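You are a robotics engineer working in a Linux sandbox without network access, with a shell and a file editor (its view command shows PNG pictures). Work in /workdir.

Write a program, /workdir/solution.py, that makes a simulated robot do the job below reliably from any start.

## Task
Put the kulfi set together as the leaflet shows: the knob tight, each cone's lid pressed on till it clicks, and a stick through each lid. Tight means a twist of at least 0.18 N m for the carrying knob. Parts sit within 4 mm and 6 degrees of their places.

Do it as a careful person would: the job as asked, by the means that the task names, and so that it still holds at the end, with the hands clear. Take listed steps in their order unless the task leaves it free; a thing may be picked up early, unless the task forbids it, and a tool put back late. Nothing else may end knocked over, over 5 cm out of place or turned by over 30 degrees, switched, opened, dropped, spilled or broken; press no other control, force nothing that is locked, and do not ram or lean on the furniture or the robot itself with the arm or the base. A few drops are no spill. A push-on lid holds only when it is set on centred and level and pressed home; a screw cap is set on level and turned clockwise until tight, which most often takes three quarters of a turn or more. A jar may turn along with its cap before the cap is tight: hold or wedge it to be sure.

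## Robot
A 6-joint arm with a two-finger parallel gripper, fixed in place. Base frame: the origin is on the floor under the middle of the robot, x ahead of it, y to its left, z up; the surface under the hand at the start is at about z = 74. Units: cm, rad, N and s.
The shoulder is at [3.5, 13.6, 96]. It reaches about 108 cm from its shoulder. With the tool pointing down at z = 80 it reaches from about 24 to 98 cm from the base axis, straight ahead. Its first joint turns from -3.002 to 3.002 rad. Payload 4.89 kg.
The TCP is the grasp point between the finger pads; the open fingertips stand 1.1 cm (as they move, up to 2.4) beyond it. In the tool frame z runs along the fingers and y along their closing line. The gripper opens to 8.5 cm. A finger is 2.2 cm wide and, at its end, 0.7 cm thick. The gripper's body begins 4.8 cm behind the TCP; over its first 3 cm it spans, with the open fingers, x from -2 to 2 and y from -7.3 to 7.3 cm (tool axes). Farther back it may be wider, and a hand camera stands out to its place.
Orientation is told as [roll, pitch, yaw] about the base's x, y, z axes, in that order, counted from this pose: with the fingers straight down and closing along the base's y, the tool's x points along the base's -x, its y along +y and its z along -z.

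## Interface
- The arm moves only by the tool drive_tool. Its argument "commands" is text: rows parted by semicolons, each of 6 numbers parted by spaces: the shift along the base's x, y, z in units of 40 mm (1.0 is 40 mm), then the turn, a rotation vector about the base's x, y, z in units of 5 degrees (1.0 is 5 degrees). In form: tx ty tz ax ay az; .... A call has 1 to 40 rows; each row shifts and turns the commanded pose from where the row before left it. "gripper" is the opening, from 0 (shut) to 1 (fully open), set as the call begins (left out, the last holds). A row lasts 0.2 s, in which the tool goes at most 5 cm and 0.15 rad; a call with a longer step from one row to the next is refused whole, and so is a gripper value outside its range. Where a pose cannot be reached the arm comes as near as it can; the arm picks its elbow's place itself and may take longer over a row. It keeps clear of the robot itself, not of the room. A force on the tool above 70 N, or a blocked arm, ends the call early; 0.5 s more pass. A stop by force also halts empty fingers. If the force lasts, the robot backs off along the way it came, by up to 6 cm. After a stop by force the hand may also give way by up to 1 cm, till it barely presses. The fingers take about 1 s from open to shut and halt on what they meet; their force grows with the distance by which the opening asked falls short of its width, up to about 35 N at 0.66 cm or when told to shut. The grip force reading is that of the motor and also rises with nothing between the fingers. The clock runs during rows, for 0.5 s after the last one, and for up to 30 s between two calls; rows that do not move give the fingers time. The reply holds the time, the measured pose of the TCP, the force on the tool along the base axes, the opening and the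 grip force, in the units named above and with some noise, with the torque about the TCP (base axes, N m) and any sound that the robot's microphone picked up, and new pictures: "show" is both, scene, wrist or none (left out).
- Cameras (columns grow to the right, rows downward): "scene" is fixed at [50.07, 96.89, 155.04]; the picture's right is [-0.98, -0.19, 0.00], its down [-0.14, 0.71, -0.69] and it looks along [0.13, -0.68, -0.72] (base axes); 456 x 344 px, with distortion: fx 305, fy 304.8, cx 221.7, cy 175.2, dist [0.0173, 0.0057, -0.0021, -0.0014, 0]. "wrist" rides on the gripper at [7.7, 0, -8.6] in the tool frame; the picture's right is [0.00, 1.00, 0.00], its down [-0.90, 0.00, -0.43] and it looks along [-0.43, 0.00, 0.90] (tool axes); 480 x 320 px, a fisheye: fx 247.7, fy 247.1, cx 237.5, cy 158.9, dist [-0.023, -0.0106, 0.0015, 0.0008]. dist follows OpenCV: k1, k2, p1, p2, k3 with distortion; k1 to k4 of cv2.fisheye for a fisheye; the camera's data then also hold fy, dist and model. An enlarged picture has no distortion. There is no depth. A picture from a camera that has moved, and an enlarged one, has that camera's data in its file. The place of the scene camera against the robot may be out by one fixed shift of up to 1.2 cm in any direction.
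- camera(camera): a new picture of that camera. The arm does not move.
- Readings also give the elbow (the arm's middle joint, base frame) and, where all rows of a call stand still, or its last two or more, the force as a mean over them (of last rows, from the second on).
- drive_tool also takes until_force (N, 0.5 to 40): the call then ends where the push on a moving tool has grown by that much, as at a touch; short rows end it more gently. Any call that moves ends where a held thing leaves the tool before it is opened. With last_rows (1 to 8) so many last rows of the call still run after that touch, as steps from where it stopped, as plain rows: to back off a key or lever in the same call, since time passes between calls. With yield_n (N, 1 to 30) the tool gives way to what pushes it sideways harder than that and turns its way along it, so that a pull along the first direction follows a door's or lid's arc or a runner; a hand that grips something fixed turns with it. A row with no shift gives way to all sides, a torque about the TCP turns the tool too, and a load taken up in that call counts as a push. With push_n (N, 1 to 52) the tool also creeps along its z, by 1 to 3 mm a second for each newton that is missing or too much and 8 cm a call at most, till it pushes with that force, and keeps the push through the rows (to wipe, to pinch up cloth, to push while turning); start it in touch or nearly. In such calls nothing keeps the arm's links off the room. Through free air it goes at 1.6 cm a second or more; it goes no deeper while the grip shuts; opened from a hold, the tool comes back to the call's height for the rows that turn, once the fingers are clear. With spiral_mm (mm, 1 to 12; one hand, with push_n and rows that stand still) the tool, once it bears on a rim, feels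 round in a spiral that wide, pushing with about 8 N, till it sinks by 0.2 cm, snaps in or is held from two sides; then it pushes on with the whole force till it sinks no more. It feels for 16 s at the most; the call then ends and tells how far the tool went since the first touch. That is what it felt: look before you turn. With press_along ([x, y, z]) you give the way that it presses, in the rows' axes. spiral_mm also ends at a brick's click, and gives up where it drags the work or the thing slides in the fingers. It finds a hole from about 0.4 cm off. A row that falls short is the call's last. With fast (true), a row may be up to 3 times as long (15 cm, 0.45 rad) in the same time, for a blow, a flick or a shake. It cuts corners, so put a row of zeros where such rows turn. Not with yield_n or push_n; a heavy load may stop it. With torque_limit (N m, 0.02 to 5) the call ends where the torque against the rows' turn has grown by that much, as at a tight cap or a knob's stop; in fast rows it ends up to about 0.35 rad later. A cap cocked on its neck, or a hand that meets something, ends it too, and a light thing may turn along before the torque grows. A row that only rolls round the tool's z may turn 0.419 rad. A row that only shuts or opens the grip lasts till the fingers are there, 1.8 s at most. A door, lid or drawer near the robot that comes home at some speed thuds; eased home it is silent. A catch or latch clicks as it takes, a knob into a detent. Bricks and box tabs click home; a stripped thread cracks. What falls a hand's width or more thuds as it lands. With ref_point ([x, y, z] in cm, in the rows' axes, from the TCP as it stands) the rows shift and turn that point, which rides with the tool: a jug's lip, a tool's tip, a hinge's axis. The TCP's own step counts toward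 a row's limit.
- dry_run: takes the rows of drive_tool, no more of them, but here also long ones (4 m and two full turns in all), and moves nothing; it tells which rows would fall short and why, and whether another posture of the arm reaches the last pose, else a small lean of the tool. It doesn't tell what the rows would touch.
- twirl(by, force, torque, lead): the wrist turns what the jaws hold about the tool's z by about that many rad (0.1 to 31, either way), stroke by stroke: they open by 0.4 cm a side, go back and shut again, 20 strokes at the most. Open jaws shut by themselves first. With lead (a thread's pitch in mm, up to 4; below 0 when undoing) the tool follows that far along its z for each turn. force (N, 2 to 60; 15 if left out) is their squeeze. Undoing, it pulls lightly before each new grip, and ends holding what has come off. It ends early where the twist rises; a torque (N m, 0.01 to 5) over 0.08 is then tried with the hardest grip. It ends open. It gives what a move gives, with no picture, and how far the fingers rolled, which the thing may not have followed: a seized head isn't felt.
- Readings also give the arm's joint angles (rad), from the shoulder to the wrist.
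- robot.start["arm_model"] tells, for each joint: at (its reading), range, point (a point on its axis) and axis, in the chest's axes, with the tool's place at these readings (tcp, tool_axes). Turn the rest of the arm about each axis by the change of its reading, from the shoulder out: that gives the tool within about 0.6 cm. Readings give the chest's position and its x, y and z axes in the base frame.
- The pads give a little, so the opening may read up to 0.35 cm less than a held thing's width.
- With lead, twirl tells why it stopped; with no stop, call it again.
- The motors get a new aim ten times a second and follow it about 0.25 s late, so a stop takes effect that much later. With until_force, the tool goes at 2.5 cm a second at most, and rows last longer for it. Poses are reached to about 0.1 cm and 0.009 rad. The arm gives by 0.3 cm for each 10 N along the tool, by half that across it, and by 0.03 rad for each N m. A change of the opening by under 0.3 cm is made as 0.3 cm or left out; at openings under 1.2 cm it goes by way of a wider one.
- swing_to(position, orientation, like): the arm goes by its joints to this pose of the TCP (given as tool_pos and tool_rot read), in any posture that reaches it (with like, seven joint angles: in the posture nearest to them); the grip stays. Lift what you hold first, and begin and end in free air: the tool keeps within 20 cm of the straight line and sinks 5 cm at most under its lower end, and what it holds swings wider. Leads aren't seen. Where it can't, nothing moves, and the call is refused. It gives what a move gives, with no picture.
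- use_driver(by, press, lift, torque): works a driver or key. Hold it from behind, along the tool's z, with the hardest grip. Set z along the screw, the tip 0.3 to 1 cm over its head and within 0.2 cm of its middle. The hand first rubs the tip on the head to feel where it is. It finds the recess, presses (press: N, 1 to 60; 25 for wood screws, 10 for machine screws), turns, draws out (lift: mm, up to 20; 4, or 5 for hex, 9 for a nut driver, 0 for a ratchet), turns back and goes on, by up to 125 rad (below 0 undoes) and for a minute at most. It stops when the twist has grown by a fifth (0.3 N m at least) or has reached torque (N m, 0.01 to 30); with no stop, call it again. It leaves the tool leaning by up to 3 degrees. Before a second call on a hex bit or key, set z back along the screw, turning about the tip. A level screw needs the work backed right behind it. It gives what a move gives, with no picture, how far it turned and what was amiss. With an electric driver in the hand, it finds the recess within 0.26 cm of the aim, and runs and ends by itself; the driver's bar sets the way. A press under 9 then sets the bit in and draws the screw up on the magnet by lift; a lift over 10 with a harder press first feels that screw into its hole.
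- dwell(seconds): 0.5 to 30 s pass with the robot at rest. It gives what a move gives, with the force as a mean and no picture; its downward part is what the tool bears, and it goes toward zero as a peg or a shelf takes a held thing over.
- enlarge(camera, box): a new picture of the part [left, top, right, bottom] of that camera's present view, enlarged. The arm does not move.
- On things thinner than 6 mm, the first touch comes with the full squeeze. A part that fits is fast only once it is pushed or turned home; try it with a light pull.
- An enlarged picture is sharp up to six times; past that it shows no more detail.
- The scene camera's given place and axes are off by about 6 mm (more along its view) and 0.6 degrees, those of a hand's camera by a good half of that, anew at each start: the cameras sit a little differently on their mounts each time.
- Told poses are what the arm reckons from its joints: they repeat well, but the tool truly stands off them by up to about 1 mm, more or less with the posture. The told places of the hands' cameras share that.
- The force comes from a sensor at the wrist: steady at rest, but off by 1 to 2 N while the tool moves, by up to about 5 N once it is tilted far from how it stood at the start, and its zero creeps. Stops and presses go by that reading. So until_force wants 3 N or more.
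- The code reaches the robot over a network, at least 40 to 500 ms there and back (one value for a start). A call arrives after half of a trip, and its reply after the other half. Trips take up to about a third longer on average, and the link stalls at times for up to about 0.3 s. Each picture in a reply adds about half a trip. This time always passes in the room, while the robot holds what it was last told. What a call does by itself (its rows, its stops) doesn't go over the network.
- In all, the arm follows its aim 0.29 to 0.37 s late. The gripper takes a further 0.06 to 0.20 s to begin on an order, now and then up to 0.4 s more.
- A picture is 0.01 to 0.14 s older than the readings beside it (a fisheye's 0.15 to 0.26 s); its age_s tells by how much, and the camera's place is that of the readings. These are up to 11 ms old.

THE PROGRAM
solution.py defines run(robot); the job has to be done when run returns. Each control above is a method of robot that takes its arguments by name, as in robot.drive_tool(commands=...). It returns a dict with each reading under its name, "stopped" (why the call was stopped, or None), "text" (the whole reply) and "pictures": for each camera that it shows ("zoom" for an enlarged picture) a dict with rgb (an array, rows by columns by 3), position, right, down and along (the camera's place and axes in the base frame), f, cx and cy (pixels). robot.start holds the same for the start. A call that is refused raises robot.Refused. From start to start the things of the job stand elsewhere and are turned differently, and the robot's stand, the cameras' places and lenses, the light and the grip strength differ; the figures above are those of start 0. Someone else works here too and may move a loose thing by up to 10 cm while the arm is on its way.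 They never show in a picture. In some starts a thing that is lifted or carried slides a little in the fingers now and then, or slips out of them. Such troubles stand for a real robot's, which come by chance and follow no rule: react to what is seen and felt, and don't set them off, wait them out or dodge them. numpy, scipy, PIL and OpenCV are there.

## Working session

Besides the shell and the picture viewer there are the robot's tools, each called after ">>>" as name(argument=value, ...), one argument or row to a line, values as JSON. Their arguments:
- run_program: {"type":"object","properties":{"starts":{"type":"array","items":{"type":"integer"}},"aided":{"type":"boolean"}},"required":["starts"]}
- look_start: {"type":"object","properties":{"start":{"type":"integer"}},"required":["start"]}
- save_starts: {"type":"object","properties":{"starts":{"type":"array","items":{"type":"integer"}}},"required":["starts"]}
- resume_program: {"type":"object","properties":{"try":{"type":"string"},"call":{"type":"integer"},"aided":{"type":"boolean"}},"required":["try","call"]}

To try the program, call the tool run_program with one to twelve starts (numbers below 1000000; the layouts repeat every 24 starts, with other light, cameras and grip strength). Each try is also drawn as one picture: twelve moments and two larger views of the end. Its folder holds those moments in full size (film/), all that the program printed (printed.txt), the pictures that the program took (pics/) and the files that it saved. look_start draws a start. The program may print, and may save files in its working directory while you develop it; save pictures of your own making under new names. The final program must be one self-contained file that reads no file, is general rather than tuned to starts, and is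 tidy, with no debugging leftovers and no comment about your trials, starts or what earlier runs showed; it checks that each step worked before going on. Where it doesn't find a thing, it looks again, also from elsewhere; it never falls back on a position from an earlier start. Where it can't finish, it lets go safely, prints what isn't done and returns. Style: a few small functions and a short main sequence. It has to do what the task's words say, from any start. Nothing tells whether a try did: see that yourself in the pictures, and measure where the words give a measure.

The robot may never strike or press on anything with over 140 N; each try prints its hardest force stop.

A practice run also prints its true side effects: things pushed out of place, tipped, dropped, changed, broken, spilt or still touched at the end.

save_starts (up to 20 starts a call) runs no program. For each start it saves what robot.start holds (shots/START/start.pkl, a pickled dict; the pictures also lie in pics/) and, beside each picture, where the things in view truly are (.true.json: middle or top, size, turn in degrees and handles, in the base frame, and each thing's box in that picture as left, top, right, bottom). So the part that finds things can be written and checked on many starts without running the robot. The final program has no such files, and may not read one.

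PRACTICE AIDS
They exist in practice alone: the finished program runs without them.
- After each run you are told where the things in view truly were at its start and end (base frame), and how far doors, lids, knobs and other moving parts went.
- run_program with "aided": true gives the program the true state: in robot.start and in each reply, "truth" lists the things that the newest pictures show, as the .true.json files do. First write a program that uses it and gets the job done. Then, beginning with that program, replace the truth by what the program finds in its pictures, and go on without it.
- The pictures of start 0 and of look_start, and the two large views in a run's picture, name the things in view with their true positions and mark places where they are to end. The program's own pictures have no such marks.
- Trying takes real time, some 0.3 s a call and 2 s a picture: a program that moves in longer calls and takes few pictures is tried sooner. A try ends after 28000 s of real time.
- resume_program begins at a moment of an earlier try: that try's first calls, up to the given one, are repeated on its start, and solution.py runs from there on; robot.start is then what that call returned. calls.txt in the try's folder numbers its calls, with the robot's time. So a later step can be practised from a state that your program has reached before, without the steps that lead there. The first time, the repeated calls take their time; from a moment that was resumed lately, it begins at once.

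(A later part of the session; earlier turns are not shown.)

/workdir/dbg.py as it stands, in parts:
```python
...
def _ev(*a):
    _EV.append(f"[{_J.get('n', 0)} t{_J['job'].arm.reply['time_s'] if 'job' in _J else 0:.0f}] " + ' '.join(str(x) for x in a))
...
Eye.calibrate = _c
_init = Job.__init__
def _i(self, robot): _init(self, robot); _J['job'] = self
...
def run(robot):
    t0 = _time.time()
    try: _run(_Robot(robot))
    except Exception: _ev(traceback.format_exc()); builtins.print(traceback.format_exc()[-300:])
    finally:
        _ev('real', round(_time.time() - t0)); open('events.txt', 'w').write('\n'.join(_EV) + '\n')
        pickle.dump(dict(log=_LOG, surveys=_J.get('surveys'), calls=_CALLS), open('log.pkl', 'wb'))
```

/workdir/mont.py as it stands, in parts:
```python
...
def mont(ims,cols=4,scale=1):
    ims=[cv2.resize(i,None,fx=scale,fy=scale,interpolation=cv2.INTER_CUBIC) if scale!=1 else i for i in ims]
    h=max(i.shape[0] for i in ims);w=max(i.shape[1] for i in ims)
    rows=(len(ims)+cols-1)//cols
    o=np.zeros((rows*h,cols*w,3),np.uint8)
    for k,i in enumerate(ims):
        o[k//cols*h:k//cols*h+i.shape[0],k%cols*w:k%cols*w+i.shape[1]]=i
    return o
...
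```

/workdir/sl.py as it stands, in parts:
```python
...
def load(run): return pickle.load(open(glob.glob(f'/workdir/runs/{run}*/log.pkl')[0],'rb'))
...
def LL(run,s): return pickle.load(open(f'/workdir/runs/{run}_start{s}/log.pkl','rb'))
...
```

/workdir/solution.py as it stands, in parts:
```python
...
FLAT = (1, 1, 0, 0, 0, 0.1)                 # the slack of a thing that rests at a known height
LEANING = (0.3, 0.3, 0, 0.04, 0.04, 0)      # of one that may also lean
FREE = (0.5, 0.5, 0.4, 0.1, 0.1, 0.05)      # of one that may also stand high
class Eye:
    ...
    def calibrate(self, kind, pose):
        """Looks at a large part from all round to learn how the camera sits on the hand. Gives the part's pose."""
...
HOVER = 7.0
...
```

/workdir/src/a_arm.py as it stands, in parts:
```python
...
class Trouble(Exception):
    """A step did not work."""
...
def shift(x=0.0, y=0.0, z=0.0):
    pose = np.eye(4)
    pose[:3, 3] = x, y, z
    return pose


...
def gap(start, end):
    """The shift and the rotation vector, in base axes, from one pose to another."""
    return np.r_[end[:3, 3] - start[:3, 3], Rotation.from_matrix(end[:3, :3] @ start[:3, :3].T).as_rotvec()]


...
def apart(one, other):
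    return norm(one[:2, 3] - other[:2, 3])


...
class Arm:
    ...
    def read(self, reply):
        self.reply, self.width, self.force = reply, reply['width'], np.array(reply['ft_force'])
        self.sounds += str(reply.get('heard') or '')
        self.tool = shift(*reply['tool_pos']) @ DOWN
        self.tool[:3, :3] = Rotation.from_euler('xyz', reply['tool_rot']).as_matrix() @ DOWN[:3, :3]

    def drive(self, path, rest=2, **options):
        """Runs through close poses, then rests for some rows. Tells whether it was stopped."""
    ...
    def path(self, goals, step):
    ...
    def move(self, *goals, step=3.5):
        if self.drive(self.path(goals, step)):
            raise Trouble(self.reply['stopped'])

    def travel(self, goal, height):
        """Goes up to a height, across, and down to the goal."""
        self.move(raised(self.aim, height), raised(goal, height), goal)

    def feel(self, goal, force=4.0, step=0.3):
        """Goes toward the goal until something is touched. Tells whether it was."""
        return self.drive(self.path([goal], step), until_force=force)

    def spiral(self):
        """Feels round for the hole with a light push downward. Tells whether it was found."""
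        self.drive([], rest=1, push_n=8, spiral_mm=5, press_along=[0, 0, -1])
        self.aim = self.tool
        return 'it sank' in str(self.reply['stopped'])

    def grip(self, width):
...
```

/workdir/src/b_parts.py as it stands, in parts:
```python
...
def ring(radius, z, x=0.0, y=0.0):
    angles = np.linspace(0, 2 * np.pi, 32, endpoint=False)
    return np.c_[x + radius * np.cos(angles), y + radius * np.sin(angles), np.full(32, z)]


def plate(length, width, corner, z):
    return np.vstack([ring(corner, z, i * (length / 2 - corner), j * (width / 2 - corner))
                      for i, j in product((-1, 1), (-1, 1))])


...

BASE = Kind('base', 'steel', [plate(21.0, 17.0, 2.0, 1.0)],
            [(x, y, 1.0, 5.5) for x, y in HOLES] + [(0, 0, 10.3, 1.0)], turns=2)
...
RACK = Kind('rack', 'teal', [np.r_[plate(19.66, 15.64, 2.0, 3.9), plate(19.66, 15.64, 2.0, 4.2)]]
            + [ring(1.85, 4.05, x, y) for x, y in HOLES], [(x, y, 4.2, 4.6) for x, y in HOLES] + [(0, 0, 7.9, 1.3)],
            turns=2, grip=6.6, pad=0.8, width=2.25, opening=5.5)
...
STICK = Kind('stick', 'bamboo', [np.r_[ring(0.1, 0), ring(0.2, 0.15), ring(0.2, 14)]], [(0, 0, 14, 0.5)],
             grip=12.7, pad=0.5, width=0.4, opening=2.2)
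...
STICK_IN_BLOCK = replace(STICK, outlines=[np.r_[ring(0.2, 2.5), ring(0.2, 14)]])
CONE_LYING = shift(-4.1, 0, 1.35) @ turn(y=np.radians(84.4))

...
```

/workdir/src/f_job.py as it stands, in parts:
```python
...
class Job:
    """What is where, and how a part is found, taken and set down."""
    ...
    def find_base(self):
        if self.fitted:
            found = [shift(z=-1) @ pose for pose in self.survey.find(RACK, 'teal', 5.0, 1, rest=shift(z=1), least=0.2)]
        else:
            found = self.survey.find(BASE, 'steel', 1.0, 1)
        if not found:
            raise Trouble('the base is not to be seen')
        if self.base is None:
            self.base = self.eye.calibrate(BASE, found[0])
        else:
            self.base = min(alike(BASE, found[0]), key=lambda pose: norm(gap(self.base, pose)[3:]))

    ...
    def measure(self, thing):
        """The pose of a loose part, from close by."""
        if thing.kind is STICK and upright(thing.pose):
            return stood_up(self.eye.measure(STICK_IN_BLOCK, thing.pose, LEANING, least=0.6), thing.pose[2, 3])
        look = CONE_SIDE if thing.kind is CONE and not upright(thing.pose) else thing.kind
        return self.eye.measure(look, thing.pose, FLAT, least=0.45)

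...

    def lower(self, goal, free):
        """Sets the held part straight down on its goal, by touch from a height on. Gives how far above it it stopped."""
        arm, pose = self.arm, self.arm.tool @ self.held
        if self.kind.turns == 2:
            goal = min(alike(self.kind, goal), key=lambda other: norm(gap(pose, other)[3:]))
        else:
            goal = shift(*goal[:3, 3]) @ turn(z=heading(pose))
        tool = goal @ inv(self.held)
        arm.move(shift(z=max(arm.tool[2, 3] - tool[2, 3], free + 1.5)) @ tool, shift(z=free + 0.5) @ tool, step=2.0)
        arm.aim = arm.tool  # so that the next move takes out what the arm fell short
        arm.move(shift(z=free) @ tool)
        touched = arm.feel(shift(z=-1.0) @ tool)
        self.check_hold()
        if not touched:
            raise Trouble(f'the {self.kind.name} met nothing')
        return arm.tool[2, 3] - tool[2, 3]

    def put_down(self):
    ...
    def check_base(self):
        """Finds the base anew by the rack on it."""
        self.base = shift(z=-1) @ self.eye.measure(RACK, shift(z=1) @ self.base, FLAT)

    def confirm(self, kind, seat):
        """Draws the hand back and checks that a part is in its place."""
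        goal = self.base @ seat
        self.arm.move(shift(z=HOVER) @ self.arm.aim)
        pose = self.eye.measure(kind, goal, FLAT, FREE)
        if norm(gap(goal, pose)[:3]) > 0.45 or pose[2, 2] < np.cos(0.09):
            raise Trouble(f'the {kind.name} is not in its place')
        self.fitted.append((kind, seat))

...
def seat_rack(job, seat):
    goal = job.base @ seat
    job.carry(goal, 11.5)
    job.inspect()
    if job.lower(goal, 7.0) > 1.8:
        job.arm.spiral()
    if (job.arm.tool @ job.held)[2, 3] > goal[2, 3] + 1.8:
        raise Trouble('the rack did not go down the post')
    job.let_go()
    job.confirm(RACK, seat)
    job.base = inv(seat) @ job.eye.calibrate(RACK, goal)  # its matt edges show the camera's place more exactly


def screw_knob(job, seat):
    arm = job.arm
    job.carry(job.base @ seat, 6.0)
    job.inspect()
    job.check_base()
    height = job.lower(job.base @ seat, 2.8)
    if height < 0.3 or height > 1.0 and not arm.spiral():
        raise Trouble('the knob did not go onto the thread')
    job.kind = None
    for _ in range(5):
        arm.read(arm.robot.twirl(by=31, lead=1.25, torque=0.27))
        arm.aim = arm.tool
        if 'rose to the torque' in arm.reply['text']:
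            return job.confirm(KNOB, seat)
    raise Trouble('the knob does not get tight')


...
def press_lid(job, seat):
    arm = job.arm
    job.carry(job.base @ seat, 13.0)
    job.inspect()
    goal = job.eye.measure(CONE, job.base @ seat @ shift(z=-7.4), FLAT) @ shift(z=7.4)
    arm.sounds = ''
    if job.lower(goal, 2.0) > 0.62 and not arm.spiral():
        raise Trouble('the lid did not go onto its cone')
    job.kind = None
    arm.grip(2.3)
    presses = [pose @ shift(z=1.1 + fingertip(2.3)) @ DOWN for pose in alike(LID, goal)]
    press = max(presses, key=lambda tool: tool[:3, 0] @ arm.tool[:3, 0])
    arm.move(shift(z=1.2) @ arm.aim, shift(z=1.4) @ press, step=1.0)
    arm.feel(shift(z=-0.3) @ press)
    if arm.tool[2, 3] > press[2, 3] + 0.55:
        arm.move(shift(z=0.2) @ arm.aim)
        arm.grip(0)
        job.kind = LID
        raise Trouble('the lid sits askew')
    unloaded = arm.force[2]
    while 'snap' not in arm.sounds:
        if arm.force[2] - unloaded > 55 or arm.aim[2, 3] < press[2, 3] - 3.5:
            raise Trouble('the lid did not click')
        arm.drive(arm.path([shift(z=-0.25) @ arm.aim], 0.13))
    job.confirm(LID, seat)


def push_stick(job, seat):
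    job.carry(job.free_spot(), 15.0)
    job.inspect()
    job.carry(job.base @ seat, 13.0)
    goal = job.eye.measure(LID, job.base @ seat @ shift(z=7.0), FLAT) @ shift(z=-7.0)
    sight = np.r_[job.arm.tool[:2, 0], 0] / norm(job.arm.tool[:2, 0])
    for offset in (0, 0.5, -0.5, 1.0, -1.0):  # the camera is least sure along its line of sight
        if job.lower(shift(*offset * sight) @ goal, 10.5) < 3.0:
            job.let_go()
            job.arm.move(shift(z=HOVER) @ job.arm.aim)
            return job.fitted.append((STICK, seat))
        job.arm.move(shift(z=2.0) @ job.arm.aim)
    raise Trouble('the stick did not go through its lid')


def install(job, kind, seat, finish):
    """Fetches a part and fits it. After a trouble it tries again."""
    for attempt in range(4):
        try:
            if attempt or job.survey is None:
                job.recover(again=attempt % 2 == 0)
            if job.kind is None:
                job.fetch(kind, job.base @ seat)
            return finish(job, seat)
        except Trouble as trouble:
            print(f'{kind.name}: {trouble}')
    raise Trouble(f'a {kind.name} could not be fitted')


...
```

```bash
cd /workdir && python3 - <<'E'
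import sys; sys.path.insert(0,'/workdir')
from sl import *
L=LL('018',49)['log']
ims=[]
for i in (4,5,6,8,9):
    p=L[i]['pic']['rgb']; p=cv2.imdecode(p,1) if p.ndim<3 else p
    ims.append(p[...,::-1].copy())
cv2.imwrite('v/a.png',mont(ims,3,0.8))
E
grep -n "slip\|left the tool\|thud" runs/018_start49/events.txt | cut -c1-200; sed -n 1,30p runs/018_start49/events.txt | cut -c1-170 | grep -n -A8 "see knob held"
```

```text
19:[85 t215.0] stop [61.7, 57.41, 108.02] [-0.3, -0.1, -0.1] 0.0 thud stopped in row 11: the held thing left the tool; the commanded pose is now the m
21:[85 t218.6] PRINT knob: stopped in row 11: the held thing left the tool; the commanded pose is now the measured one
14:[62 t159.7] #6 see knob held q=0.70 at [62.86 28.26 88.86] d [-0.05  0.01  0.02] [ 0.4 -3.6  0. ]
15-[63 t159.7] #7 see rack flat q=0.82 at [62.75 28.19 75.  ] d [ 0.05 -0.06  0.  ] [0. 0. 0.]
16-[65 t163.4] stop [62.81, 28.24, 87.69] [0.2, 0.6, 1.3] 3.01 None stopped in row 7: the force on the tool changed by as much as was asked; the com
17-[65 t165.6] lowered 1.39
18-[65 t165.6] PRINT knob: the knob did not go onto the thread
19-[85 t215.0] stop [61.7, 57.41, 108.02] [-0.3, -0.1, -0.1] 0.0 thud stopped in row 11: the held thing left the tool; the commanded pose is now the m
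20-[85 t218.6] survey block(79,46) stick(79,42) stick(79,50) stick(83,49) stick(75,44) stick(81,45) stick(78,47) lid(43,1) lid(55,-13) lid(65,-10) lid(56,12) lid(37,16) lid(
21-[85 t218.6] PRINT knob: stopped in row 11: the held thing left the tool; the commanded pose is now the measured one
22-[109 t281.2] survey block(79,46) stick(79,42) stick(79,50) stick(81,45) stick(75,44) stick(78,47) stick(83,49) lid(43,1) lid(55,-13) lid(65,-10) lid(37,16) lid(56,12) lid
```

View /workdir/v/a.png

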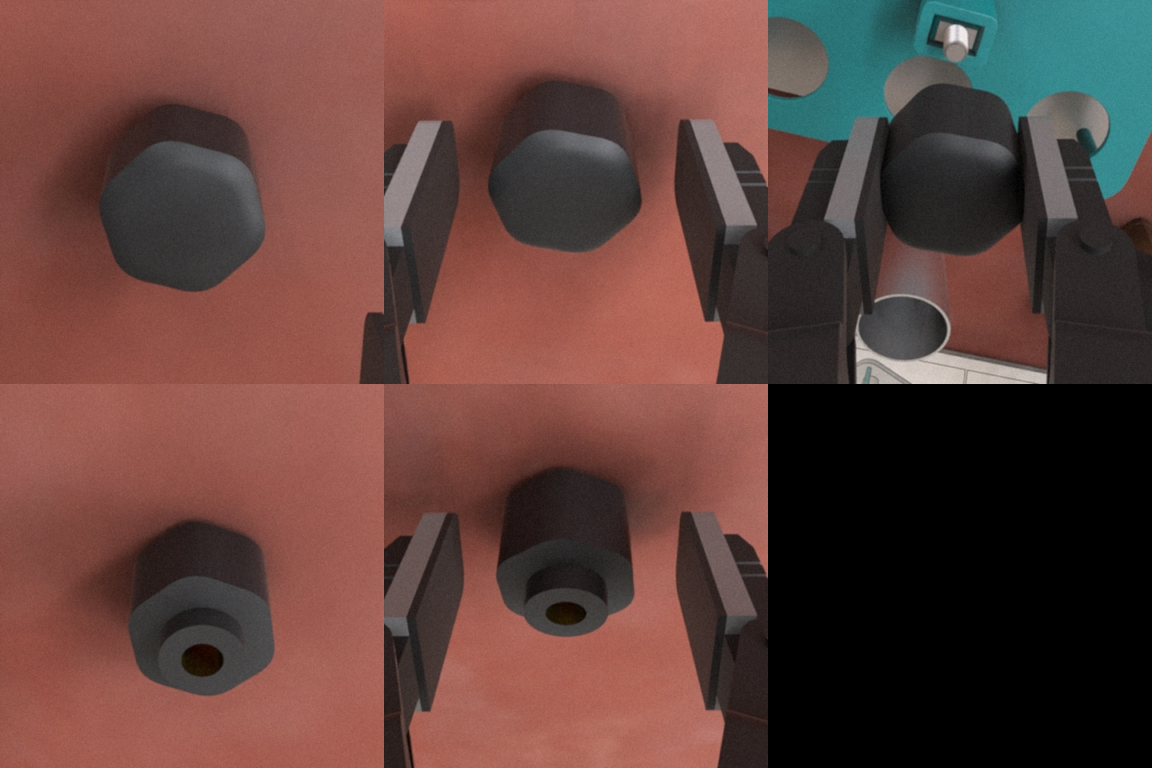

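```bash
cd /workdir && python3 - <<'E'
import re
def sub(f,a,b):
    s=open(f).read(); assert s.count(a)==1,(f,a,s.count(a)); open(f,'w').write(s.replace(a,b))
sub('src/b_parts.py',"[plate(21.0, 17.0, 2.0, 1.0)]","[plate(20.8, 16.8, 1.9, 0.82)]")
sub('src/a_arm.py','''        if self.drive(self.path(goals, step)):
            raise Trouble(self.reply['stopped'])
''','''        if self.drive(self.path(goals, step)):
            raise Trouble(self.reply['stopped'])

    def withdraw(self, height):
        """Lifts the open hand off a part. The robot may stop once, taking the part for a lost load."""
        goal = shift(z=height) @ self.aim
        if self.drive(self.path([goal], 2.0)):
            self.move(goal)
''')
sub('src/a_arm.py','''        """Feels round for the hole with a light push downward. Tells whether it was found."""
        self.drive([], rest=1, push_n=8, spiral_mm=5, press_along=[0, 0, -1])
        self.aim = self.tool
        return 'it sank' in str(self.reply['stopped'])
''','''        """Feels round for a hole with a light push downward."""
        self.drive([], rest=1, push_n=8, spiral_mm=4, press_along=[0, 0, -1])
        self.aim = self.tool
''')
f='src/f_job.py'
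sub(f,"rest=shift(z=1), least=0.2)","rest=shift(z=1), least=0.05)")
sub(f,'''    def lower(self, goal, free):
        """Sets the held part straight down on its goal, by touch from a height on. Gives how far above it it stopped."""''',
'''    def lower(self, goal, free, caught=np.inf):
        """Sets the held part straight down on its goal, by touch from a height on. Gives how far above it it stopped.

        Where it is caught higher than expected, it is eased in by a light push, and then by feeling round.
        """''')
sub(f,'''        touched = arm.feel(shift(z=-1.0) @ tool)
''','''        touched = arm.feel(shift(z=-1.0) @ tool)
        if arm.tool[2, 3] - tool[2, 3] > caught:
            arm.feel(shift(z=-1.0) @ tool, force=8.0, step=0.2)
        if arm.tool[2, 3] - tool[2, 3] > caught:
            arm.spiral()
''')
sub(f,"self.eye.measure(RACK, shift(z=1) @ self.base, FLAT)","self.eye.measure(RACK, shift(z=1) @ self.base, FLAT, least=0.2)")
sub(f,'''        self.arm.move(shift(z=HOVER) @ self.arm.aim)
        pose = self.eye.measure(kind, goal, FLAT, FREE)
        if norm(gap(goal, pose)[:3]) > 0.45 or pose[2, 2] < np.cos(0.09):''','''        self.arm.withdraw(HOVER)
        pose = self.eye.measure(STICK_IN_LID if kind is STICK else kind, goal, LEANING if kind is STICK else FLAT, FREE)
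        if apart(goal, pose) > 0.9 or abs(goal[2, 3] - pose[2, 3]) > 0.45 or pose[2, 2] < np.cos(0.1):''')
sub('src/b_parts.py',"CONE_LYING =","STICK_IN_LID = replace(STICK, outlines=[np.r_[ring(0.2, 9.0), ring(0.2, 14)]])\nCONE_LYING =")
sub(f,'''    if job.lower(goal, 7.0) > 1.8:
        job.arm.spiral()
    if (job.arm.tool @ job.held)[2, 3] > goal[2, 3] + 1.8:
''','''    if job.lower(goal, 7.0, caught=1.8) > 1.8:
''')
sub(f,'''    job.base = inv(seat) @ job.eye.calibrate(RACK, goal)  # its matt edges show the camera's place more exactly
''','''    job.check_base()
''')
sub(f,'''    height = job.lower(job.base @ seat, 2.8)
    if height < 0.3 or height > 1.0 and not arm.spiral():
''','''    if not 0.3 < job.lower(job.base @ seat, 2.8, caught=1.0) < 1.0:
''')
sub(f,"    if job.lower(goal, 2.0) > 0.62 and not arm.spiral():","    if job.lower(goal, 2.0, caught=0.62) > 0.62:")
sub(f,"    arm.feel(shift(z=-0.3) @ press)","    arm.feel(shift(z=-0.3) @ press, step=0.15)")
sub(f,'''            job.arm.move(shift(z=HOVER) @ job.arm.aim)
            return job.fitted.append((STICK, seat))
''','''            return job.confirm(STICK, seat)
''')
sub(f,"for attempt in range(4):","for attempt in range(3):")
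s=open('dbg.py').read()
s=s.replace("_init = Job.__init__","""_conf = Job.confirm
def _cf(self, kind, seat):
    _conf(self, kind, seat); _ev('FITTED', len(self.fitted))
    _J.setdefault('states', {})[len(self.fitted)] = dict(call=_J['n'], base=self.base, mount=self.eye.mount, table=self.eye.table_colour)
Job.confirm = _cf
_init = Job.__init__""").replace("calls=_CALLS)","calls=_CALLS, states=_J.get('states'))")
open('dbg.py','w').write(s)
E
cat src/*.py dbg.py > solution.py; python3 -c "import solution"
```

```text
(no output)
```

>>> run_program(
  starts=[65,66,67,68,69,70,71,72,73,74,75,76],
)

```text
start 65: the program ran to its end; ended at 185 s after 83 calls; force stops 0; side effects: none; picture: runs/023_start65/film.png
truly, at the start (base frame, cm): carrier base middle [78.3, 29.6, 79.1], turned 5.0 degrees; cone rack middle [78.8, 73.7, 77.9], turned -83.0 degrees; kulfi cone middle [62.6, 38.1, 78.1], turned -158.0 degrees; bamboo stick middle [77.0, 56.2, 81.5], turned -113.0 degrees; kulfi cone middle [80.3, 14.1, 78.1], turned -13.0 degrees; bamboo stick middle [75.4, 52.5, 81.5], turned -113.0 degrees; kulfi cone middle [91.3, -1.7, 78.1], turned 88.0 degrees; bamboo stick middle [73.8, 48.8, 81.5], turned -113.0 degrees; kulfi cone middle [59.6, 25.3, 78.1], turned 96.0 degrees; bamboo stick middle [80.6, 55.1, 81.5], turned -113.0 degrees; kulfi cone middle [85.1, 6.6, 78.1], turned 178.0 degrees; bamboo stick middle [78.9, 51.0, 81.5], turned -113.0 degrees; kulfi cone middle [82.6, -5.2, 78.1], turned -101.0 degrees; bamboo stick middle [77.5, 47.7, 81.5], turned -113.0 degrees; carrying knob middle [55.2, 45.6, 75.5], turned 31.0 degrees; cone lid middle [80.1, -15.2, 75.0], turned -48.0 degrees
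truly, at the end (base frame, cm): carrier base middle [78.3, 29.6, 79.1], turned 5.0 degrees; cone rack middle [78.8, 73.7, 77.9], turned -83.0 degrees; kulfi cone middle [62.6, 38.1, 78.1], turned -158.0 degrees; bamboo stick middle [77.0, 56.2, 81.5], turned -113.0 degrees; kulfi cone middle [80.3, 14.1, 78.1], turned -13.0 degrees; bamboo stick middle [75.4, 52.5, 81.5], turned -113.0 degrees; kulfi cone middle [91.3, -1.7, 78.1], turned 88.0 degrees; bamboo stick middle [73.8, 48.8, 81.5], turned -113.0 degrees; kulfi cone middle [59.6, 25.3, 78.1], turned 96.0 degrees; bamboo stick middle [80.6, 55.1, 81.5], turned -113.0 degrees; kulfi cone middle [85.1, 6.6, 78.1], turned 178.0 degrees; bamboo stick middle [78.9, 51.0, 81.5], turned -113.0 degrees; kulfi cone middle [82.6, -5.2, 78.1], turned -101.0 degrees; bamboo stick middle [77.5, 47.7, 81.5], turned -113.0 degrees; carrying knob middle [55.2, 45.6, 75.5], turned 31.0 degrees; cone lid middle [80.1, -15.2, 75.0], turned -48.0 degrees
rack: no rack is in sight and in reach
rack: no rack is in sight and in reach
rack: no rack is in sight and in reach
Not done: a rack could not be fitted.

start 66: the program ran to its end; ended at 1169 s after 461 calls; force stops 1, the hardest at 71 N; side effects: none; picture: runs/023_start66/film.png
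truly, at the start (base frame, cm): carrier base middle [63.1, 18.8, 79.1], turned -85.0 degrees; cone rack middle [60.8, 58.0, 77.9], turned 174.0 degrees; kulfi cone middle [74.4, -0.7, 78.1], turned 115.0 degrees; bamboo stick middle [77.4, 42.5, 81.5], turned -65.0 degrees; kulfi cone middle [71.2, -11.5, 78.1], turned -74.0 degrees; bamboo stick middle [79.1, 38.9, 81.5], turned -65.0 degrees; kulfi cone middle [81.1, -1.4, 78.1], turned 175.0 degrees; bamboo stick middle [80.8, 35.3, 81.5], turned -65.0 degrees; kulfi cone middle [78.9, 21.5, 78.1], turned 61.0 degrees; bamboo stick middle [80.7, 44.5, 81.5], turned -65.0 degrees; kulfi cone middle [89.2, -9.4, 78.1], turned 43.0 degrees; bamboo stick middle [82.5, 40.5, 81.5], turned -65.0 degrees; kulfi cone middle [67.5, -22.0, 78.1], turned 28.0 degrees; bamboo stick middle [84.1, 37.3, 81.5], turned -65.0 degrees; carrying knob middle [50.6, 35.1, 75.5], turned -48.0 degrees; cone lid middle [65.3, -0.6, 75.0], turned -92.0 degrees
truly, at the end (base frame, cm): carrier base middle [63.1, 18.8, 79.1], turned -85.0 degrees; cone rack middle [63.1, 18.8, 78.9], turned -85.0 degrees; kulfi cone middle [68.1, 12.9, 79.1], turned 71.0 degrees; bamboo stick middle [77.4, 42.5, 81.5], turned -65.0 degrees; kulfi cone middle [58.8, 18.3, 79.1], turned -41.0 degrees; bamboo stick middle [58.7, 18.3, 82.4], turned -84.0 degrees; kulfi cone middle [67.0, 25.4, 79.1], turned -106.0 degrees; bamboo stick middle [67.6, 19.2, 82.4], turned -129.0 degrees; kulfi cone middle [59.4, 12.2, 79.1], turned 145.0 degrees; bamboo stick middle [80.7, 44.5, 81.5], turned -65.0 degrees; kulfi cone middle [58.2, 24.5, 79.1], turned 3.0 degrees; bamboo stick middle [82.5, 40.5, 81.5], turned -65.0 degrees; kulfi cone middle [67.6,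 19.2, 79.1], turned 64.0 degrees; bamboo stick middle [84.1, 37.3, 81.5], turned -65.0 degrees; carrying knob middle [63.1, 18.8, 84.4], turned -87.0 degrees; cone lid middle [59.4, 12.2, 83.4], turned -69.0 degrees
cone: the cone is not where it was expected
stick: the stick is not where it was expected
stick: the stick is not where it was expected
stick: the stick is not where it was expected
Not done: a stick could not be fitted.

start 67: the program ran to its end; ended at 1204 s after 454 calls; force stops 0; side effects: none; picture: runs/023_start67/film.png
truly, at the start (base frame, cm): carrier base middle [59.6, 21.9, 79.1], turned 0.0 degrees; cone rack middle [55.5, 44.2, 77.9], turned 23.0 degrees; kulfi cone middle [55.7, -27.4, 78.1], turned 70.0 degrees; bamboo stick middle [74.4, 29.5, 81.5], turned -63.0 degrees; kulfi cone middle [76.4, 11.2, 78.1], turned 128.0 degrees; bamboo stick middle [76.2, 25.9, 81.5], turned -63.0 degrees; kulfi cone middle [91.8, -26.1, 78.1], turned 91.0 degrees; bamboo stick middle [78.0, 22.4, 81.5], turned -63.0 degrees; kulfi cone middle [91.1, 13.8, 78.1], turned -68.0 degrees; bamboo stick middle [77.6, 31.6, 81.5], turned -63.0 degrees; kulfi cone middle [82.3, -18.5, 78.1], turned 51.0 degrees; bamboo stick middle [79.6, 27.6, 81.5], turned -63.0 degrees; kulfi cone middle [90.0, -5.7, 78.1], turned 40.0 degrees; bamboo stick middle [81.2, 24.5, 81.5], turned -63.0 degrees; carrying knob middle [74.0, 63.8, 75.5], turned 10.0 degrees; cone lid middle [58.5, 5.7, 75.0], turned -56.0 degrees
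truly, at the end (base frame, cm): carrier base middle [59.6, 21.9, 79.1], turned 0.0 degrees; cone rack middle [59.5, 21.9, 78.9], turned 0.0 degrees; kulfi cone middle [59.5, 26.3, 79.1], turned -167.0 degrees; bamboo stick middle [59.6, 26.4, 82.4], turned 32.0 degrees; kulfi cone middle [59.6, 17.5, 79.1], turned -154.0 degrees; bamboo stick middle [59.7, 17.5, 82.4], turned 32.0 degrees; kulfi cone middle [53.4, 17.4, 79.1], turned 124.0 degrees; bamboo stick middle [65.8, 26.3, 82.4], turned -51.0 degrees; kulfi cone middle [65.8, 17.6, 79.1], turned -69.0 degrees; bamboo stick middle [53.4, 26.2, 82.4], turned -10.0 degrees; kulfi cone middle [65.8, 26.3, 79.1], turned 95.0 degrees; bamboo stick middle [65.7, 17.6, 82.4], turned -22.0 degrees; kulfi cone middle [53.4, 26.2, 79.1], turned 70.0 degrees; bamboo stick middle [53.4, 17.4, 82.4], turned -66.0 degrees; carrying knob middle [59.6, 21.9, 84.4], turned -35.0 degrees; cone lid middle [59.6, 17.5, 83.4], turned 3.0 degrees
The kulfi set is put together.

start 68: the program ran to its end; ended at 1192 s after 454 calls; force stops 0; side effects: none; picture: runs/023_start68/film.png
truly, at the start (base frame, cm): carrier base middle [58.4, 17.4, 79.1], turned 1.0 degrees; cone rack middle [53.4, 41.3, 77.9], turned -83.0 degrees; kulfi cone middle [48.8, -3.3, 78.1], turned 51.0 degrees; bamboo stick middle [76.0, 47.8, 81.5], turned -85.0 degrees; kulfi cone middle [58.7, -17.5, 78.1], turned 72.0 degrees; bamboo stick middle [76.3, 43.8, 81.5], turned -85.0 degrees; kulfi cone middle [74.5, 5.4, 78.1], turned 6.0 degrees; bamboo stick middle [76.6, 39.8, 81.5], turned -85.0 degrees; kulfi cone middle [79.6, -27.4, 78.1], turned -41.0 degrees; bamboo stick middle [79.7, 48.5, 81.5], turned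 -85.0 degrees; kulfi cone middle [95.5, -4.9, 78.1], turned -132.0 degrees; bamboo stick middle [80.1, 44.1, 81.5], turned -85.0 degrees; kulfi cone middle [43.6, -16.5, 78.1], turned 90.0 degrees; bamboo stick middle [80.4, 40.6, 81.5], turned -85.0 degrees; carrying knob middle [90.6, 52.5, 75.5], turned 163.0 degrees; cone lid middle [57.6, -7.9, 75.0], turned -156.0 degrees
truly, at the end (base frame, cm): carrier base middle [58.4, 17.4, 79.1], turned 1.0 degrees; cone rack middle [58.3, 17.4, 78.9], turned 1.0 degrees; kulfi cone middle [58.3, 21.9, 79.1], turned 155.0 degrees; bamboo stick middle [64.6, 13.1, 82.4], turned -111.0 degrees; kulfi cone middle [52.2, 12.9, 79.1], turned 102.0 degrees; bamboo stick middle [58.3, 21.8, 82.4], turned -79.0 degrees; kulfi cone middle [64.6, 13.1, 79.1], turned 19.0 degrees; bamboo stick middle [58.4, 13.0, 82.4], turned 148.0 degrees; kulfi cone middle [52.1, 21.8, 79.1], turned 2.0 degrees; bamboo stick middle [64.4, 21.9, 82.4], turned -112.0 degrees; kulfi cone middle [64.4, 21.9, 79.1], turned -103.0 degrees; bamboo stick middle [52.1, 21.8, 82.4], turned -140.0 degrees; bamboo stick middle [52.2, 12.9, 82.4], turned -153.0 degrees; carrying knob middle [58.3, 17.4, 84.4], turned 148.0 degrees; cone lid middle [58.4, 13.0, 83.4], turned 180.0 degrees; cone lid middle [64.4, 21.9, 83.4], turned -48.0 degrees
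The kulfi set is put together.

start 69: the program ran to its end; ended at 909 s after 370 calls; force stops 0; side effects: none; picture: runs/023_start69/film.png
truly, at the start (base frame, cm): carrier base middle [64.1, 38.6, 79.1], turned 78.0 degrees; cone rack middle [51.8, 74.5, 77.9], turned 19.0 degrees; kulfi cone middle [59.3, 20.6, 78.1], turned -15.0 degrees; bamboo stick middle [85.9, 57.1, 81.5], turned -115.0 degrees; kulfi cone middle [80.8, 25.9, 78.1], turned -1.0 degrees; bamboo stick middle [84.2, 53.5, 81.5], turned -115.0 degrees; kulfi cone middle [68.3, -17.0, 78.1], turned 64.0 degrees; bamboo stick middle [82.5, 49.9, 81.5], turned -115.0 degrees; kulfi cone middle [81.6, 14.3, 78.1], turned 7.0 degrees; bamboo stick middle [89.5, 55.9, 81.5], turned -115.0 degrees; kulfi cone middle [81.8, 34.1, 78.1], turned -86.0 degrees; bamboo stick middle [87.6, 51.9, 81.5], turned -115.0 degrees; kulfi cone middle [93.2, -8.1, 78.1], turned -41.0 degrees; bamboo stick middle [86.1, 48.6, 81.5], turned -115.0 degrees; carrying knob middle [49.8, 31.4, 75.5], turned 58.0 degrees; cone lid middle [51.6, 19.4, 75.0], turned -169.0 degrees
truly, at the end (base frame, cm): carrier base middle [64.1, 38.6, 79.1], turned 78.0 degrees; cone rack middle [64.2, 38.6, 78.9], turned 78.0 degrees; kulfi cone middle [68.5, 37.6, 79.1], turned -12.0 degrees; bamboo stick middle [85.9, 57.1, 81.5], turned -115.0 degrees; kulfi cone middle [69.8, 43.7, 79.1], turned 34.0 degrees; bamboo stick middle [84.2, 53.5, 81.5], turned -115.0 degrees; kulfi cone middle [59.8, 39.5, 79.1], turned 85.0 degrees; bamboo stick middle [82.5, 49.9, 81.5], turned -115.0 degrees; kulfi cone middle [67.1, 31.6, 79.1], turned 74.0 degrees; bamboo stick middle [89.5, 55.9, 81.5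], turned -115.0 degrees; kulfi cone middle [58.6, 33.4, 79.1], turned -54.0 degrees; bamboo stick middle [87.6, 51.9, 81.5], turned -115.0 degrees; kulfi cone middle [61.3, 45.6, 79.1], turned 39.0 degrees; bamboo stick middle [86.1, 48.6, 81.5], turned -115.0 degrees; carrying knob middle [64.1, 38.6, 84.4], turned 47.0 degrees; cone lid middle [67.1, 31.6, 83.4], turned -165.0 degrees
lid: the lid did not click
lid: stopped in row 3: the held thing left the tool; the commanded pos
lid: no lid is in sight and in reach
Not done: a lid could not be fitted.

start 70: the program ran to its end; ended at 994 s after 393 calls; force stops 0; side effects: none; picture: runs/023_start70/film.png
truly, at the start (base frame, cm): carrier base middle [66.0, 25.4, 79.1], turned -81.0 degrees; cone rack middle [81.3, 66.3, 77.9], turned 31.0 degrees; kulfi cone middle [46.0, 24.2, 78.1], turned 104.0 degrees; bamboo stick middle [75.9, 49.1, 81.5], turned -100.0 degrees; kulfi cone middle [45.5, 17.2, 78.1], turned 78.0 degrees; bamboo stick middle [75.1, 45.2, 81.5], turned -100.0 degrees; kulfi cone middle [88.3, -7.2, 78.1], turned -36.0 degrees; bamboo stick middle [74.4, 41.3, 81.5], turned -100.0 degrees; kulfi cone middle [77.7, -5.9, 78.1], turned -29.0 degrees; bamboo stick middle [79.7, 48.9, 81.5], turned -100.0 degrees; kulfi cone middle [53.5, 6.0, 78.1], turned -15.0 degrees; bamboo stick middle [78.9, 44.5, 81.5], turned -100.0 degrees; kulfi cone middle [92.1, 3.6, 78.1], turned 149.0 degrees; bamboo stick middle [78.2, 41.0, 81.5], turned -100.0 degrees; carrying knob middle [54.8, 54.7, 75.5], turned -158.0 degrees; cone lid middle [66.5, 2.6, 75.0], turned 166.0 degrees
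truly, at the end (base frame, cm): carrier base middle [66.0, 25.4, 79.1], turned -81.0 degrees; cone rack middle [66.1, 25.3, 78.9], turned 99.0 degrees; kulfi cone middle [61.8, 24.7, 79.1], turned 98.0 degrees; bamboo stick middle [75.9, 49.1, 81.5], turned -100.0 degrees; kulfi cone middle [70.5, 26.1, 79.1], turned 44.0 degrees; bamboo stick middle [75.1, 45.2, 81.5], turned -100.0 degrees; kulfi cone middle [62.7, 18.6, 79.1], turned 51.0 degrees; bamboo stick middle [53.5, 42.4, 74.2], turned -43.0 degrees; kulfi cone middle [69.5, 32.0, 79.1], turned 49.0 degrees; bamboo stick middle [79.7, 48.8, 81.5], turned -100.0 degrees; kulfi cone middle [71.4, 19.9, 79.1], turned -51.0 degrees; bamboo stick middle [78.9, 44.5, 81.5], turned -100.0 degrees; kulfi cone middle [60.8, 30.8, 79.1], turned -112.0 degrees; bamboo stick middle [78.3, 41.0, 81.5], turned -100.0 degrees; carrying knob middle [66.0, 25.4, 84.4], turned 162.0 degrees; cone lid middle [61.8, 24.7, 83.4], turned -170.0 degrees
lid: the lid sits askew
stick: the stick met nothing
stick: the stick met nothing
stick: stopped in row 9: the held thing left the tool; the commanded p
Not done: a stick could not be fitted.

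start 71: the program ran to its end; ended at 1208 s after 446 calls; force stops 0; side effects: none; picture: runs/023_start71/film.png
truly, at the start (base frame, cm): carrier base middle [72.3, 13.3, 79.1], turned -92.0 degrees; cone rack middle [61.0, 43.6, 77.9], turned -121.0 degrees; kulfi cone middle [87.7, -2.2, 78.1], turned 61.0 degrees; bamboo stick middle [90.8, 41.0, 81.5], turned -110.0 degrees; kulfi cone middle [51.8, -7.7, 78.1], turned -13.0 degrees; bamboo stick middle [89.4, 37.2, 81.5], turned -110.0 degrees; kulfi cone middle [95.9, -11.4, 78.1], turned 60.0 degrees; bamboo stick middle [88.1, 33.5, 81.5], turned -110.0 degrees; kulfi cone middle [92.6, 24.1, 78.1], turned 83.0 degrees; bamboo stick middle [94.5, 40.1, 81.5], turned -110.0 degrees; kulfi cone middle [79.0, -19.9, 78.1], turned -148.0 degrees; bamboo stick middle [93.0, 35.9, 81.5], turned -110.0 degrees; kulfi cone middle [90.4, -26.6, 78.1], turned -123.0 degrees; bamboo stick middle [91.8, 32.6, 81.5], turned -110.0 degrees; carrying knob middle [64.9, 65.8, 75.5], turned -12.0 degrees; cone lid middle [50.4, 2.6, 75.0], turned -91.0 degrees
truly, at the end (base frame, cm): carrier base middle [72.3, 13.4, 79.1], turned -92.0 degrees; cone rack middle [72.3, 13.4, 78.9], turned -93.0 degrees; kulfi cone middle [76.4, 7.0, 79.1], turned 12.0 degrees; bamboo stick middle [67.6, 7.5, 82.4], turned -119.0 degrees; kulfi cone middle [76.8, 13.2, 79.1], turned 12.0 degrees; bamboo stick middle [68.0, 13.6, 82.4], turned -115.0 degrees; kulfi cone middle [68.2, 19.8, 79.1], turned 10.0 degrees; bamboo stick middle [76.7, 13.3, 82.4], turned -156.0 degrees; kulfi cone middle [67.7, 7.5, 79.1], turned 141.0 degrees; bamboo stick middle [68.2, 19.9, 82.4], turned -102.0 degrees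; kulfi cone middle [68.0, 13.6, 79.1], turned -119.0 degrees; bamboo stick middle [77.0, 19.5, 82.4], turned -148.0 degrees; kulfi cone middle [77.0, 19.4, 79.1], turned -35.0 degrees; bamboo stick middle [76.4, 7.0, 82.4], turned -157.0 degrees; carrying knob middle [72.3, 13.4, 84.4], turned -65.0 degrees; cone lid middle [76.7, 13.2, 83.4], turned -75.0 degrees
The kulfi set is put together.

start 72: the program ran to its end; ended at 1105 s after 445 calls; force stops 0; side effects: none; picture: runs/023_start72/film.png
truly, at the start (base frame, cm): carrier base middle [53.9, 18.4, 79.1], turned -26.0 degrees; cone rack middle [55.6, 46.0, 77.9], turned 57.0 degrees; kulfi cone middle [90.2, 13.7, 78.1], turned 38.0 degrees; bamboo stick middle [87.5, 39.2, 81.5], turned -80.0 degrees; kulfi cone middle [96.6, -6.9, 78.1], turned 161.0 degrees; bamboo stick middle [88.2, 35.2, 81.5], turned -80.0 degrees; kulfi cone middle [68.0, -4.9, 78.1], turned -83.0 degrees; bamboo stick middle [88.9, 31.3, 81.5], turned -80.0 degrees; kulfi cone middle [64.4, -19.4, 78.1], turned -141.0 degrees; bamboo stick middle [91.2, 40.2, 81.5], turned -80.0 degrees; kulfi cone middle [81.2, 32.7, 78.1], turned 102.0 degrees; bamboo stick middle [92.0, 35.8, 81.5], turned -80.0 degrees; kulfi cone middle [74.1, -23.6, 78.1], turned -57.0 degrees; carrying knob middle [55.3, 68.1, 75.5], turned 107.0 degrees; cone lid middle [56.1, -5.2, 75.0], turned 153.0 degrees; cone lid middle [75.8, 21.0, 75.0], turned -172.0 degrees
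truly, at the end (base frame, cm): carrier base middle [53.9, 18.4, 79.1], turned -26.0 degrees; cone rack middle [53.9, 18.4, 78.9], turned -26.0 degrees; kulfi cone middle [57.6, 11.7, 79.1], turned 23.0 degrees; bamboo stick middle [61.3, 19.6, 82.4], turned -107.0 degrees; kulfi cone middle [46.4, 17.1, 79.1], turned 180.0 degrees; bamboo stick middle [51.9, 14.4, 82.4], turned -42.0 degrees; kulfi cone middle [51.9, 14.4, 79.1], turned -24.0 degrees; bamboo stick middle [55.7, 22.3, 82.4], turned -11.0 degrees; kulfi cone middle [55.7, 22.3, 79.1], turned -62.0 degrees; bamboo stick middle [46.4, 17.1, 82.4], turned -85.0 degrees; kulfi cone middle [50.1, 24.9, 79.1], turned 76.0 degrees; bamboo stick middle [57.6, 11.7, 82.4], turned -85.0 degrees; kulfi cone middle [61.3, 19.6, 79.1], turned -24.0 degrees; bamboo stick middle [50.1, 24.9, 82.4], turned -134.0 degrees; carrying knob middle [53.9, 18.4, 84.4], turned 64.0 degrees; cone lid middle [55.7, 22.3, 83.4], turned -160.0 degrees
The kulfi set is put together.

start 73: the program ran to its end; ended at 698 s after 241 calls; force stops 0; side effects: none; picture: runs/023_start73/film.png
truly, at the start (base frame, cm): carrier base middle [62.7, 28.2, 79.1], turned -88.0 degrees; cone rack middle [56.8, 57.6, 77.9], turned -3.0 degrees; kulfi cone middle [71.5, 10.7, 78.1], turned -5.0 degrees; bamboo stick middle [79.5, 50.5, 81.5], turned -119.0 degrees; kulfi cone middle [78.3, 3.1, 78.1], turned -171.0 degrees; bamboo stick middle [77.5, 47.0, 81.5], turned -119.0 degrees; kulfi cone middle [86.7, -2.9, 78.1], turned 33.0 degrees; bamboo stick middle [75.6, 43.5, 81.5], turned -119.0 degrees; kulfi cone middle [77.4, 30.4, 78.1], turned 27.0 degrees; bamboo stick middle [83.0, 49.0, 81.5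], turned -119.0 degrees; kulfi cone middle [83.0, 19.5, 78.1], turned -100.0 degrees; bamboo stick middle [80.8, 45.2, 81.5], turned -119.0 degrees; kulfi cone middle [69.6, -17.8, 78.1], turned -33.0 degrees; bamboo stick middle [79.1, 42.0, 81.5], turned -119.0 degrees; carrying knob middle [49.3, 43.2, 75.5], turned -167.0 degrees; cone lid middle [54.9, -13.2, 75.0], turned 99.0 degrees
truly, at the end (base frame, cm): carrier base middle [62.7, 28.2, 79.1], turned -88.0 degrees; cone rack middle [62.7, 28.3, 78.9], turned 92.0 degrees; kulfi cone middle [58.3, 28.2, 79.1], turned 9.0 degrees; bamboo stick middle [79.5, 50.5, 81.5], turned -119.0 degrees; kulfi cone middle [67.4, 22.2, 79.1], turned 142.0 degrees; bamboo stick middle [77.5, 47.0, 81.5], turned -119.0 degrees; kulfi cone middle [58.5, 22.0, 79.1], turned 111.0 degrees; bamboo stick middle [75.6, 43.5, 81.5], turned -119.0 degrees; kulfi cone middle [66.8, 34.7, 79.1], turned 74.0 degrees; bamboo stick middle [83.0, 49.0, 81.5], turned -119.0 degrees; kulfi cone middle [84.5, 28.2, 75.8], turned -134.0 degrees; bamboo stick middle [80.8, 45.2, 81.5], turned -119.0 degrees; kulfi cone middle [67.1, 28.6, 79.1], turned 12.0 degrees; bamboo stick middle [79.1, 42.0, 81.5], turned -119.0 degrees; carrying knob middle [62.7, 28.2, 84.4], turned 162.0 degrees; cone lid middle [54.9, -13.2, 75.0], turned 99.0 degrees
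cone: the cone is not where it was expected
cone: no cone is in sight and in reach
cone: no cone is in sight and in reach
cone: no cone is in sight and in reach
Not done: a cone could not be fitted.

start 74: the program ran to its end; ended at 1503 s after 568 calls; force stops 1, the hardest at 78 N; side effects: none; picture: runs/023_start74/film.png
truly, at the start (base frame, cm): carrier base middle [45.8, 31.1, 79.1], turned 176.0 degrees; cone rack middle [64.4, 54.7, 77.9], turned 88.0 degrees; kulfi cone middle [88.9, -2.0, 78.1], turned -80.0 degrees; bamboo stick middle [80.9, 53.9, 81.5], turned -95.0 degrees; kulfi cone middle [70.2, 1.3, 78.1], turned 150.0 degrees; bamboo stick middle [80.6, 49.9, 81.5], turned -95.0 degrees; kulfi cone middle [85.9, 26.4, 78.1], turned 90.0 degrees; bamboo stick middle [80.2, 45.9, 81.5], turned -95.0 degrees; kulfi cone middle [67.7, 20.7, 78.1], turned 74.0 degrees; bamboo stick middle [84.7, 54.0, 81.5], turned -95.0 degrees; kulfi cone middle [76.1, 24.7, 78.1], turned -12.0 degrees; bamboo stick middle [84.4, 49.5, 81.5], turned -95.0 degrees; kulfi cone middle [78.9, 4.9, 78.1], turned -118.0 degrees; bamboo stick middle [84.1, 46.0, 81.5], turned -95.0 degrees; carrying knob middle [52.6, 52.6, 75.5], turned 146.0 degrees; cone lid middle [59.7, -14.1, 75.0], turned 124.0 degrees
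truly, at the end (base frame, cm): carrier base middle [45.7, 31.1, 79.1], turned 176.0 degrees; cone rack middle [45.7, 31.2, 78.9], turned 176.0 degrees; kulfi cone middle [39.9, 36.0, 79.1], turned -60.0 degrees; bamboo stick middle [39.2, 27.3, 82.4], turned -84.0 degrees; kulfi cone middle [45.4, 26.7, 79.1], turned -122.0 degrees; bamboo stick middle [46.0, 35.5, 82.4], turned -115.0 degrees; kulfi cone middle [52.2, 35.2, 79.1], turned 103.0 degrees; bamboo stick middle [45.4, 26.8, 82.4], turned -111.0 degrees; kulfi cone middle [46.0, 35.5, 79.1], turned 135.0 degrees; bamboo stick middle [39.9, 36.0, 82.4], turned -91.0 degrees; kulfi cone middle [51.6, 26.4, 79.1], turned -15.0 degrees; bamboo stick middle [51.6, 26.4, 82.4], turned -127.0 degrees; kulfi cone middle [39.2, 27.3, 79.1], turned -89.0 degrees; bamboo stick middle [34.9, 61.4, 74.2], turned -131.0 degrees; carrying knob middle [45.7, 31.1, 84.4], turned 121.0 degrees; cone lid middle [51.6, 26.4, 83.4], turned 167.0 degrees
rack: stopped in row 5: the held thing left the tool; the commanded po
stick: stopped in row 26: the held thing left the tool; the commanded 
stick: the stick is not where it was expected
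stick: no stick is in sight and in reach
stick: no stick is in sight and in reach
stick: no stick is in sight and in reach
Not done: a stick could not be fitted.

start 75: the program ran to its end; ended at 360 s after 151 calls; force stops 0; side effects: ku knob is still touched; picture: runs/023_start75/film.png
truly, at the start (base frame, cm): carrier base middle [66.4, 17.2, 79.1], turned 88.0 degrees; cone rack middle [56.0, 45.0, 77.9], turned -95.0 degrees; kulfi cone middle [75.1, 33.6, 78.1], turned -117.0 degrees; bamboo stick middle [71.7, 57.3, 81.5], turned -97.0 degrees; kulfi cone middle [45.6, 1.1, 78.1], turned -115.0 degrees; bamboo stick middle [71.2, 53.3, 81.5], turned -97.0 degrees; kulfi cone middle [38.0, -8.4, 78.1], turned -58.0 degrees; bamboo stick middle [70.7, 49.3, 81.5], turned -97.0 degrees; kulfi cone middle [67.0, -21.2, 78.1], turned 71.0 degrees; bamboo stick middle [75.5, 57.2, 81.5], turned -97.0 degrees; kulfi cone middle [52.2, 12.7, 78.1], turned 128.0 degrees; bamboo stick middle [75.0, 52.8, 81.5], turned -97.0 degrees; kulfi cone middle [85.4, -5.1, 78.1], turned 38.0 degrees; bamboo stick middle [74.6, 49.3, 81.5], turned -97.0 degrees; carrying knob middle [81.8, 63.9, 75.5], turned 60.0 degrees; cone lid middle [58.8, -3.5, 75.0], turned -64.0 degrees
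truly, at the end (base frame, cm): carrier base middle [66.4, 17.2, 79.1], turned 88.0 degrees; cone rack middle [66.4, 17.2, 78.9], turned -92.0 degrees; kulfi cone middle [75.1, 33.6, 78.1], turned -117.0 degrees; bamboo stick middle [71.7, 57.3, 81.5], turned -97.0 degrees; kulfi cone middle [45.6, 1.1, 78.1], turned -115.0 degrees; bamboo stick middle [71.2, 53.3, 81.5], turned -97.0 degrees; kulfi cone middle [38.0, -8.4, 78.1], turned -58.0 degrees; bamboo stick middle [70.7, 49.3, 81.5], turned -97.0 degrees; kulfi cone middle [67.0, -21.2, 78.1], turned 71.0 degrees; bamboo stick middle [75.5, 57.2, 81.5], turned -97.0 degrees; kulfi cone middle [52.2, 12.7, 78.1], turned 128.0 degrees; bamboo stick middle [75.0, 52.8, 81.5], turned -97.0 degrees; kulfi cone middle [85.4, -5.1, 78.1], turned 38.0 degrees; bamboo stick middle [74.6, 49.3, 81.5], turned -97.0 degrees; carrying knob middle [66.9, 17.0, 105.8], turned -90.0 degrees; cone lid middle [58.8, -3.5, 75.0], turned -64.0 degrees
knob: stopped in row 6: the held thing left the tool; the commanded po
knob: the knob is not where it was expected
knob: the knob did not go onto the thread
Not done: a knob could not be fitted.

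start 76: the program ran to its end; ended at 1500 s after 559 calls; force stops 0; side effects: none; picture: runs/023_start76/film.png
truly, at the start (base frame, cm): carrier base middle [82.2, 28.3, 79.1], turned -97.0 degrees; cone rack middle [57.6, 49.9, 77.9], turned 36.0 degrees; kulfi cone middle [66.9, 15.2, 78.1], turned -92.0 degrees; bamboo stick middle [85.4, 53.7, 81.5], turned -111.0 degrees; kulfi cone middle [54.6, -9.8, 78.1], turned 106.0 degrees; bamboo stick middle [84.0, 50.0, 81.5], turned -111.0 degrees; kulfi cone middle [83.6, -16.3, 78.1], turned -170.0 degrees; bamboo stick middle [82.6, 46.3, 81.5], turned -111.0 degrees; kulfi cone middle [76.3, 4.1, 78.1], turned 179.0 degrees; bamboo stick middle [89.1, 52.8, 81.5], turned -111.0 degrees; kulfi cone middle [72.3, -3.7, 78.1], turned 116.0 degrees; bamboo stick middle [87.5, 48.7, 81.5], turned -111.0 degrees; kulfi cone middle [72.4, -12.1, 78.1], turned -48.0 degrees; bamboo stick middle [86.3, 45.3, 81.5], turned -111.0 degrees; carrying knob middle [65.6, 69.6, 75.5], turned -146.0 degrees; cone lid middle [44.2, 5.4, 75.0], turned 65.0 degrees
truly, at the end (base frame, cm): carrier base middle [82.2, 28.3, 79.1], turned -97.0 degrees; cone rack middle [82.2, 28.2, 78.9], turned 83.0 degrees; kulfi cone middle [77.8, 28.8, 79.1], turned -83.0 degrees; bamboo stick middle [77.1, 22.6, 82.4], turned -105.0 degrees; kulfi cone middle [86.6, 27.7, 79.1], turned 143.0 degrees; bamboo stick middle [85.8, 21.6, 82.4], turned -82.0 degrees; kulfi cone middle [78.6, 34.9, 79.1], turned -70.0 degrees; bamboo stick middle [86.6, 27.6, 82.4], turned -127.0 degrees; kulfi cone middle [77.1, 22.7, 79.1], turned -114.0 degrees; bamboo stick middle [78.6, 34.9, 82.4], turned -91.0 degrees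; kulfi cone middle [85.9, 21.5, 79.1], turned -159.0 degrees; bamboo stick middle [87.5, 33.9, 82.4], turned -150.0 degrees; kulfi cone middle [87.5, 33.8, 79.1], turned 22.0 degrees; bamboo stick middle [77.8, 28.8, 82.4], turned -164.0 degrees; carrying knob middle [82.2, 28.3, 84.4], turned 160.0 degrees; cone lid middle [86.6, 27.7, 83.4], turned 85.0 degrees
rack: the rack is not where it was expected
lid: stopped in row 5: the held thing left the tool; the commanded pos
lid: stopped in row 7: the held thing left the tool; the commanded pos
The kulfi set is put together.
```

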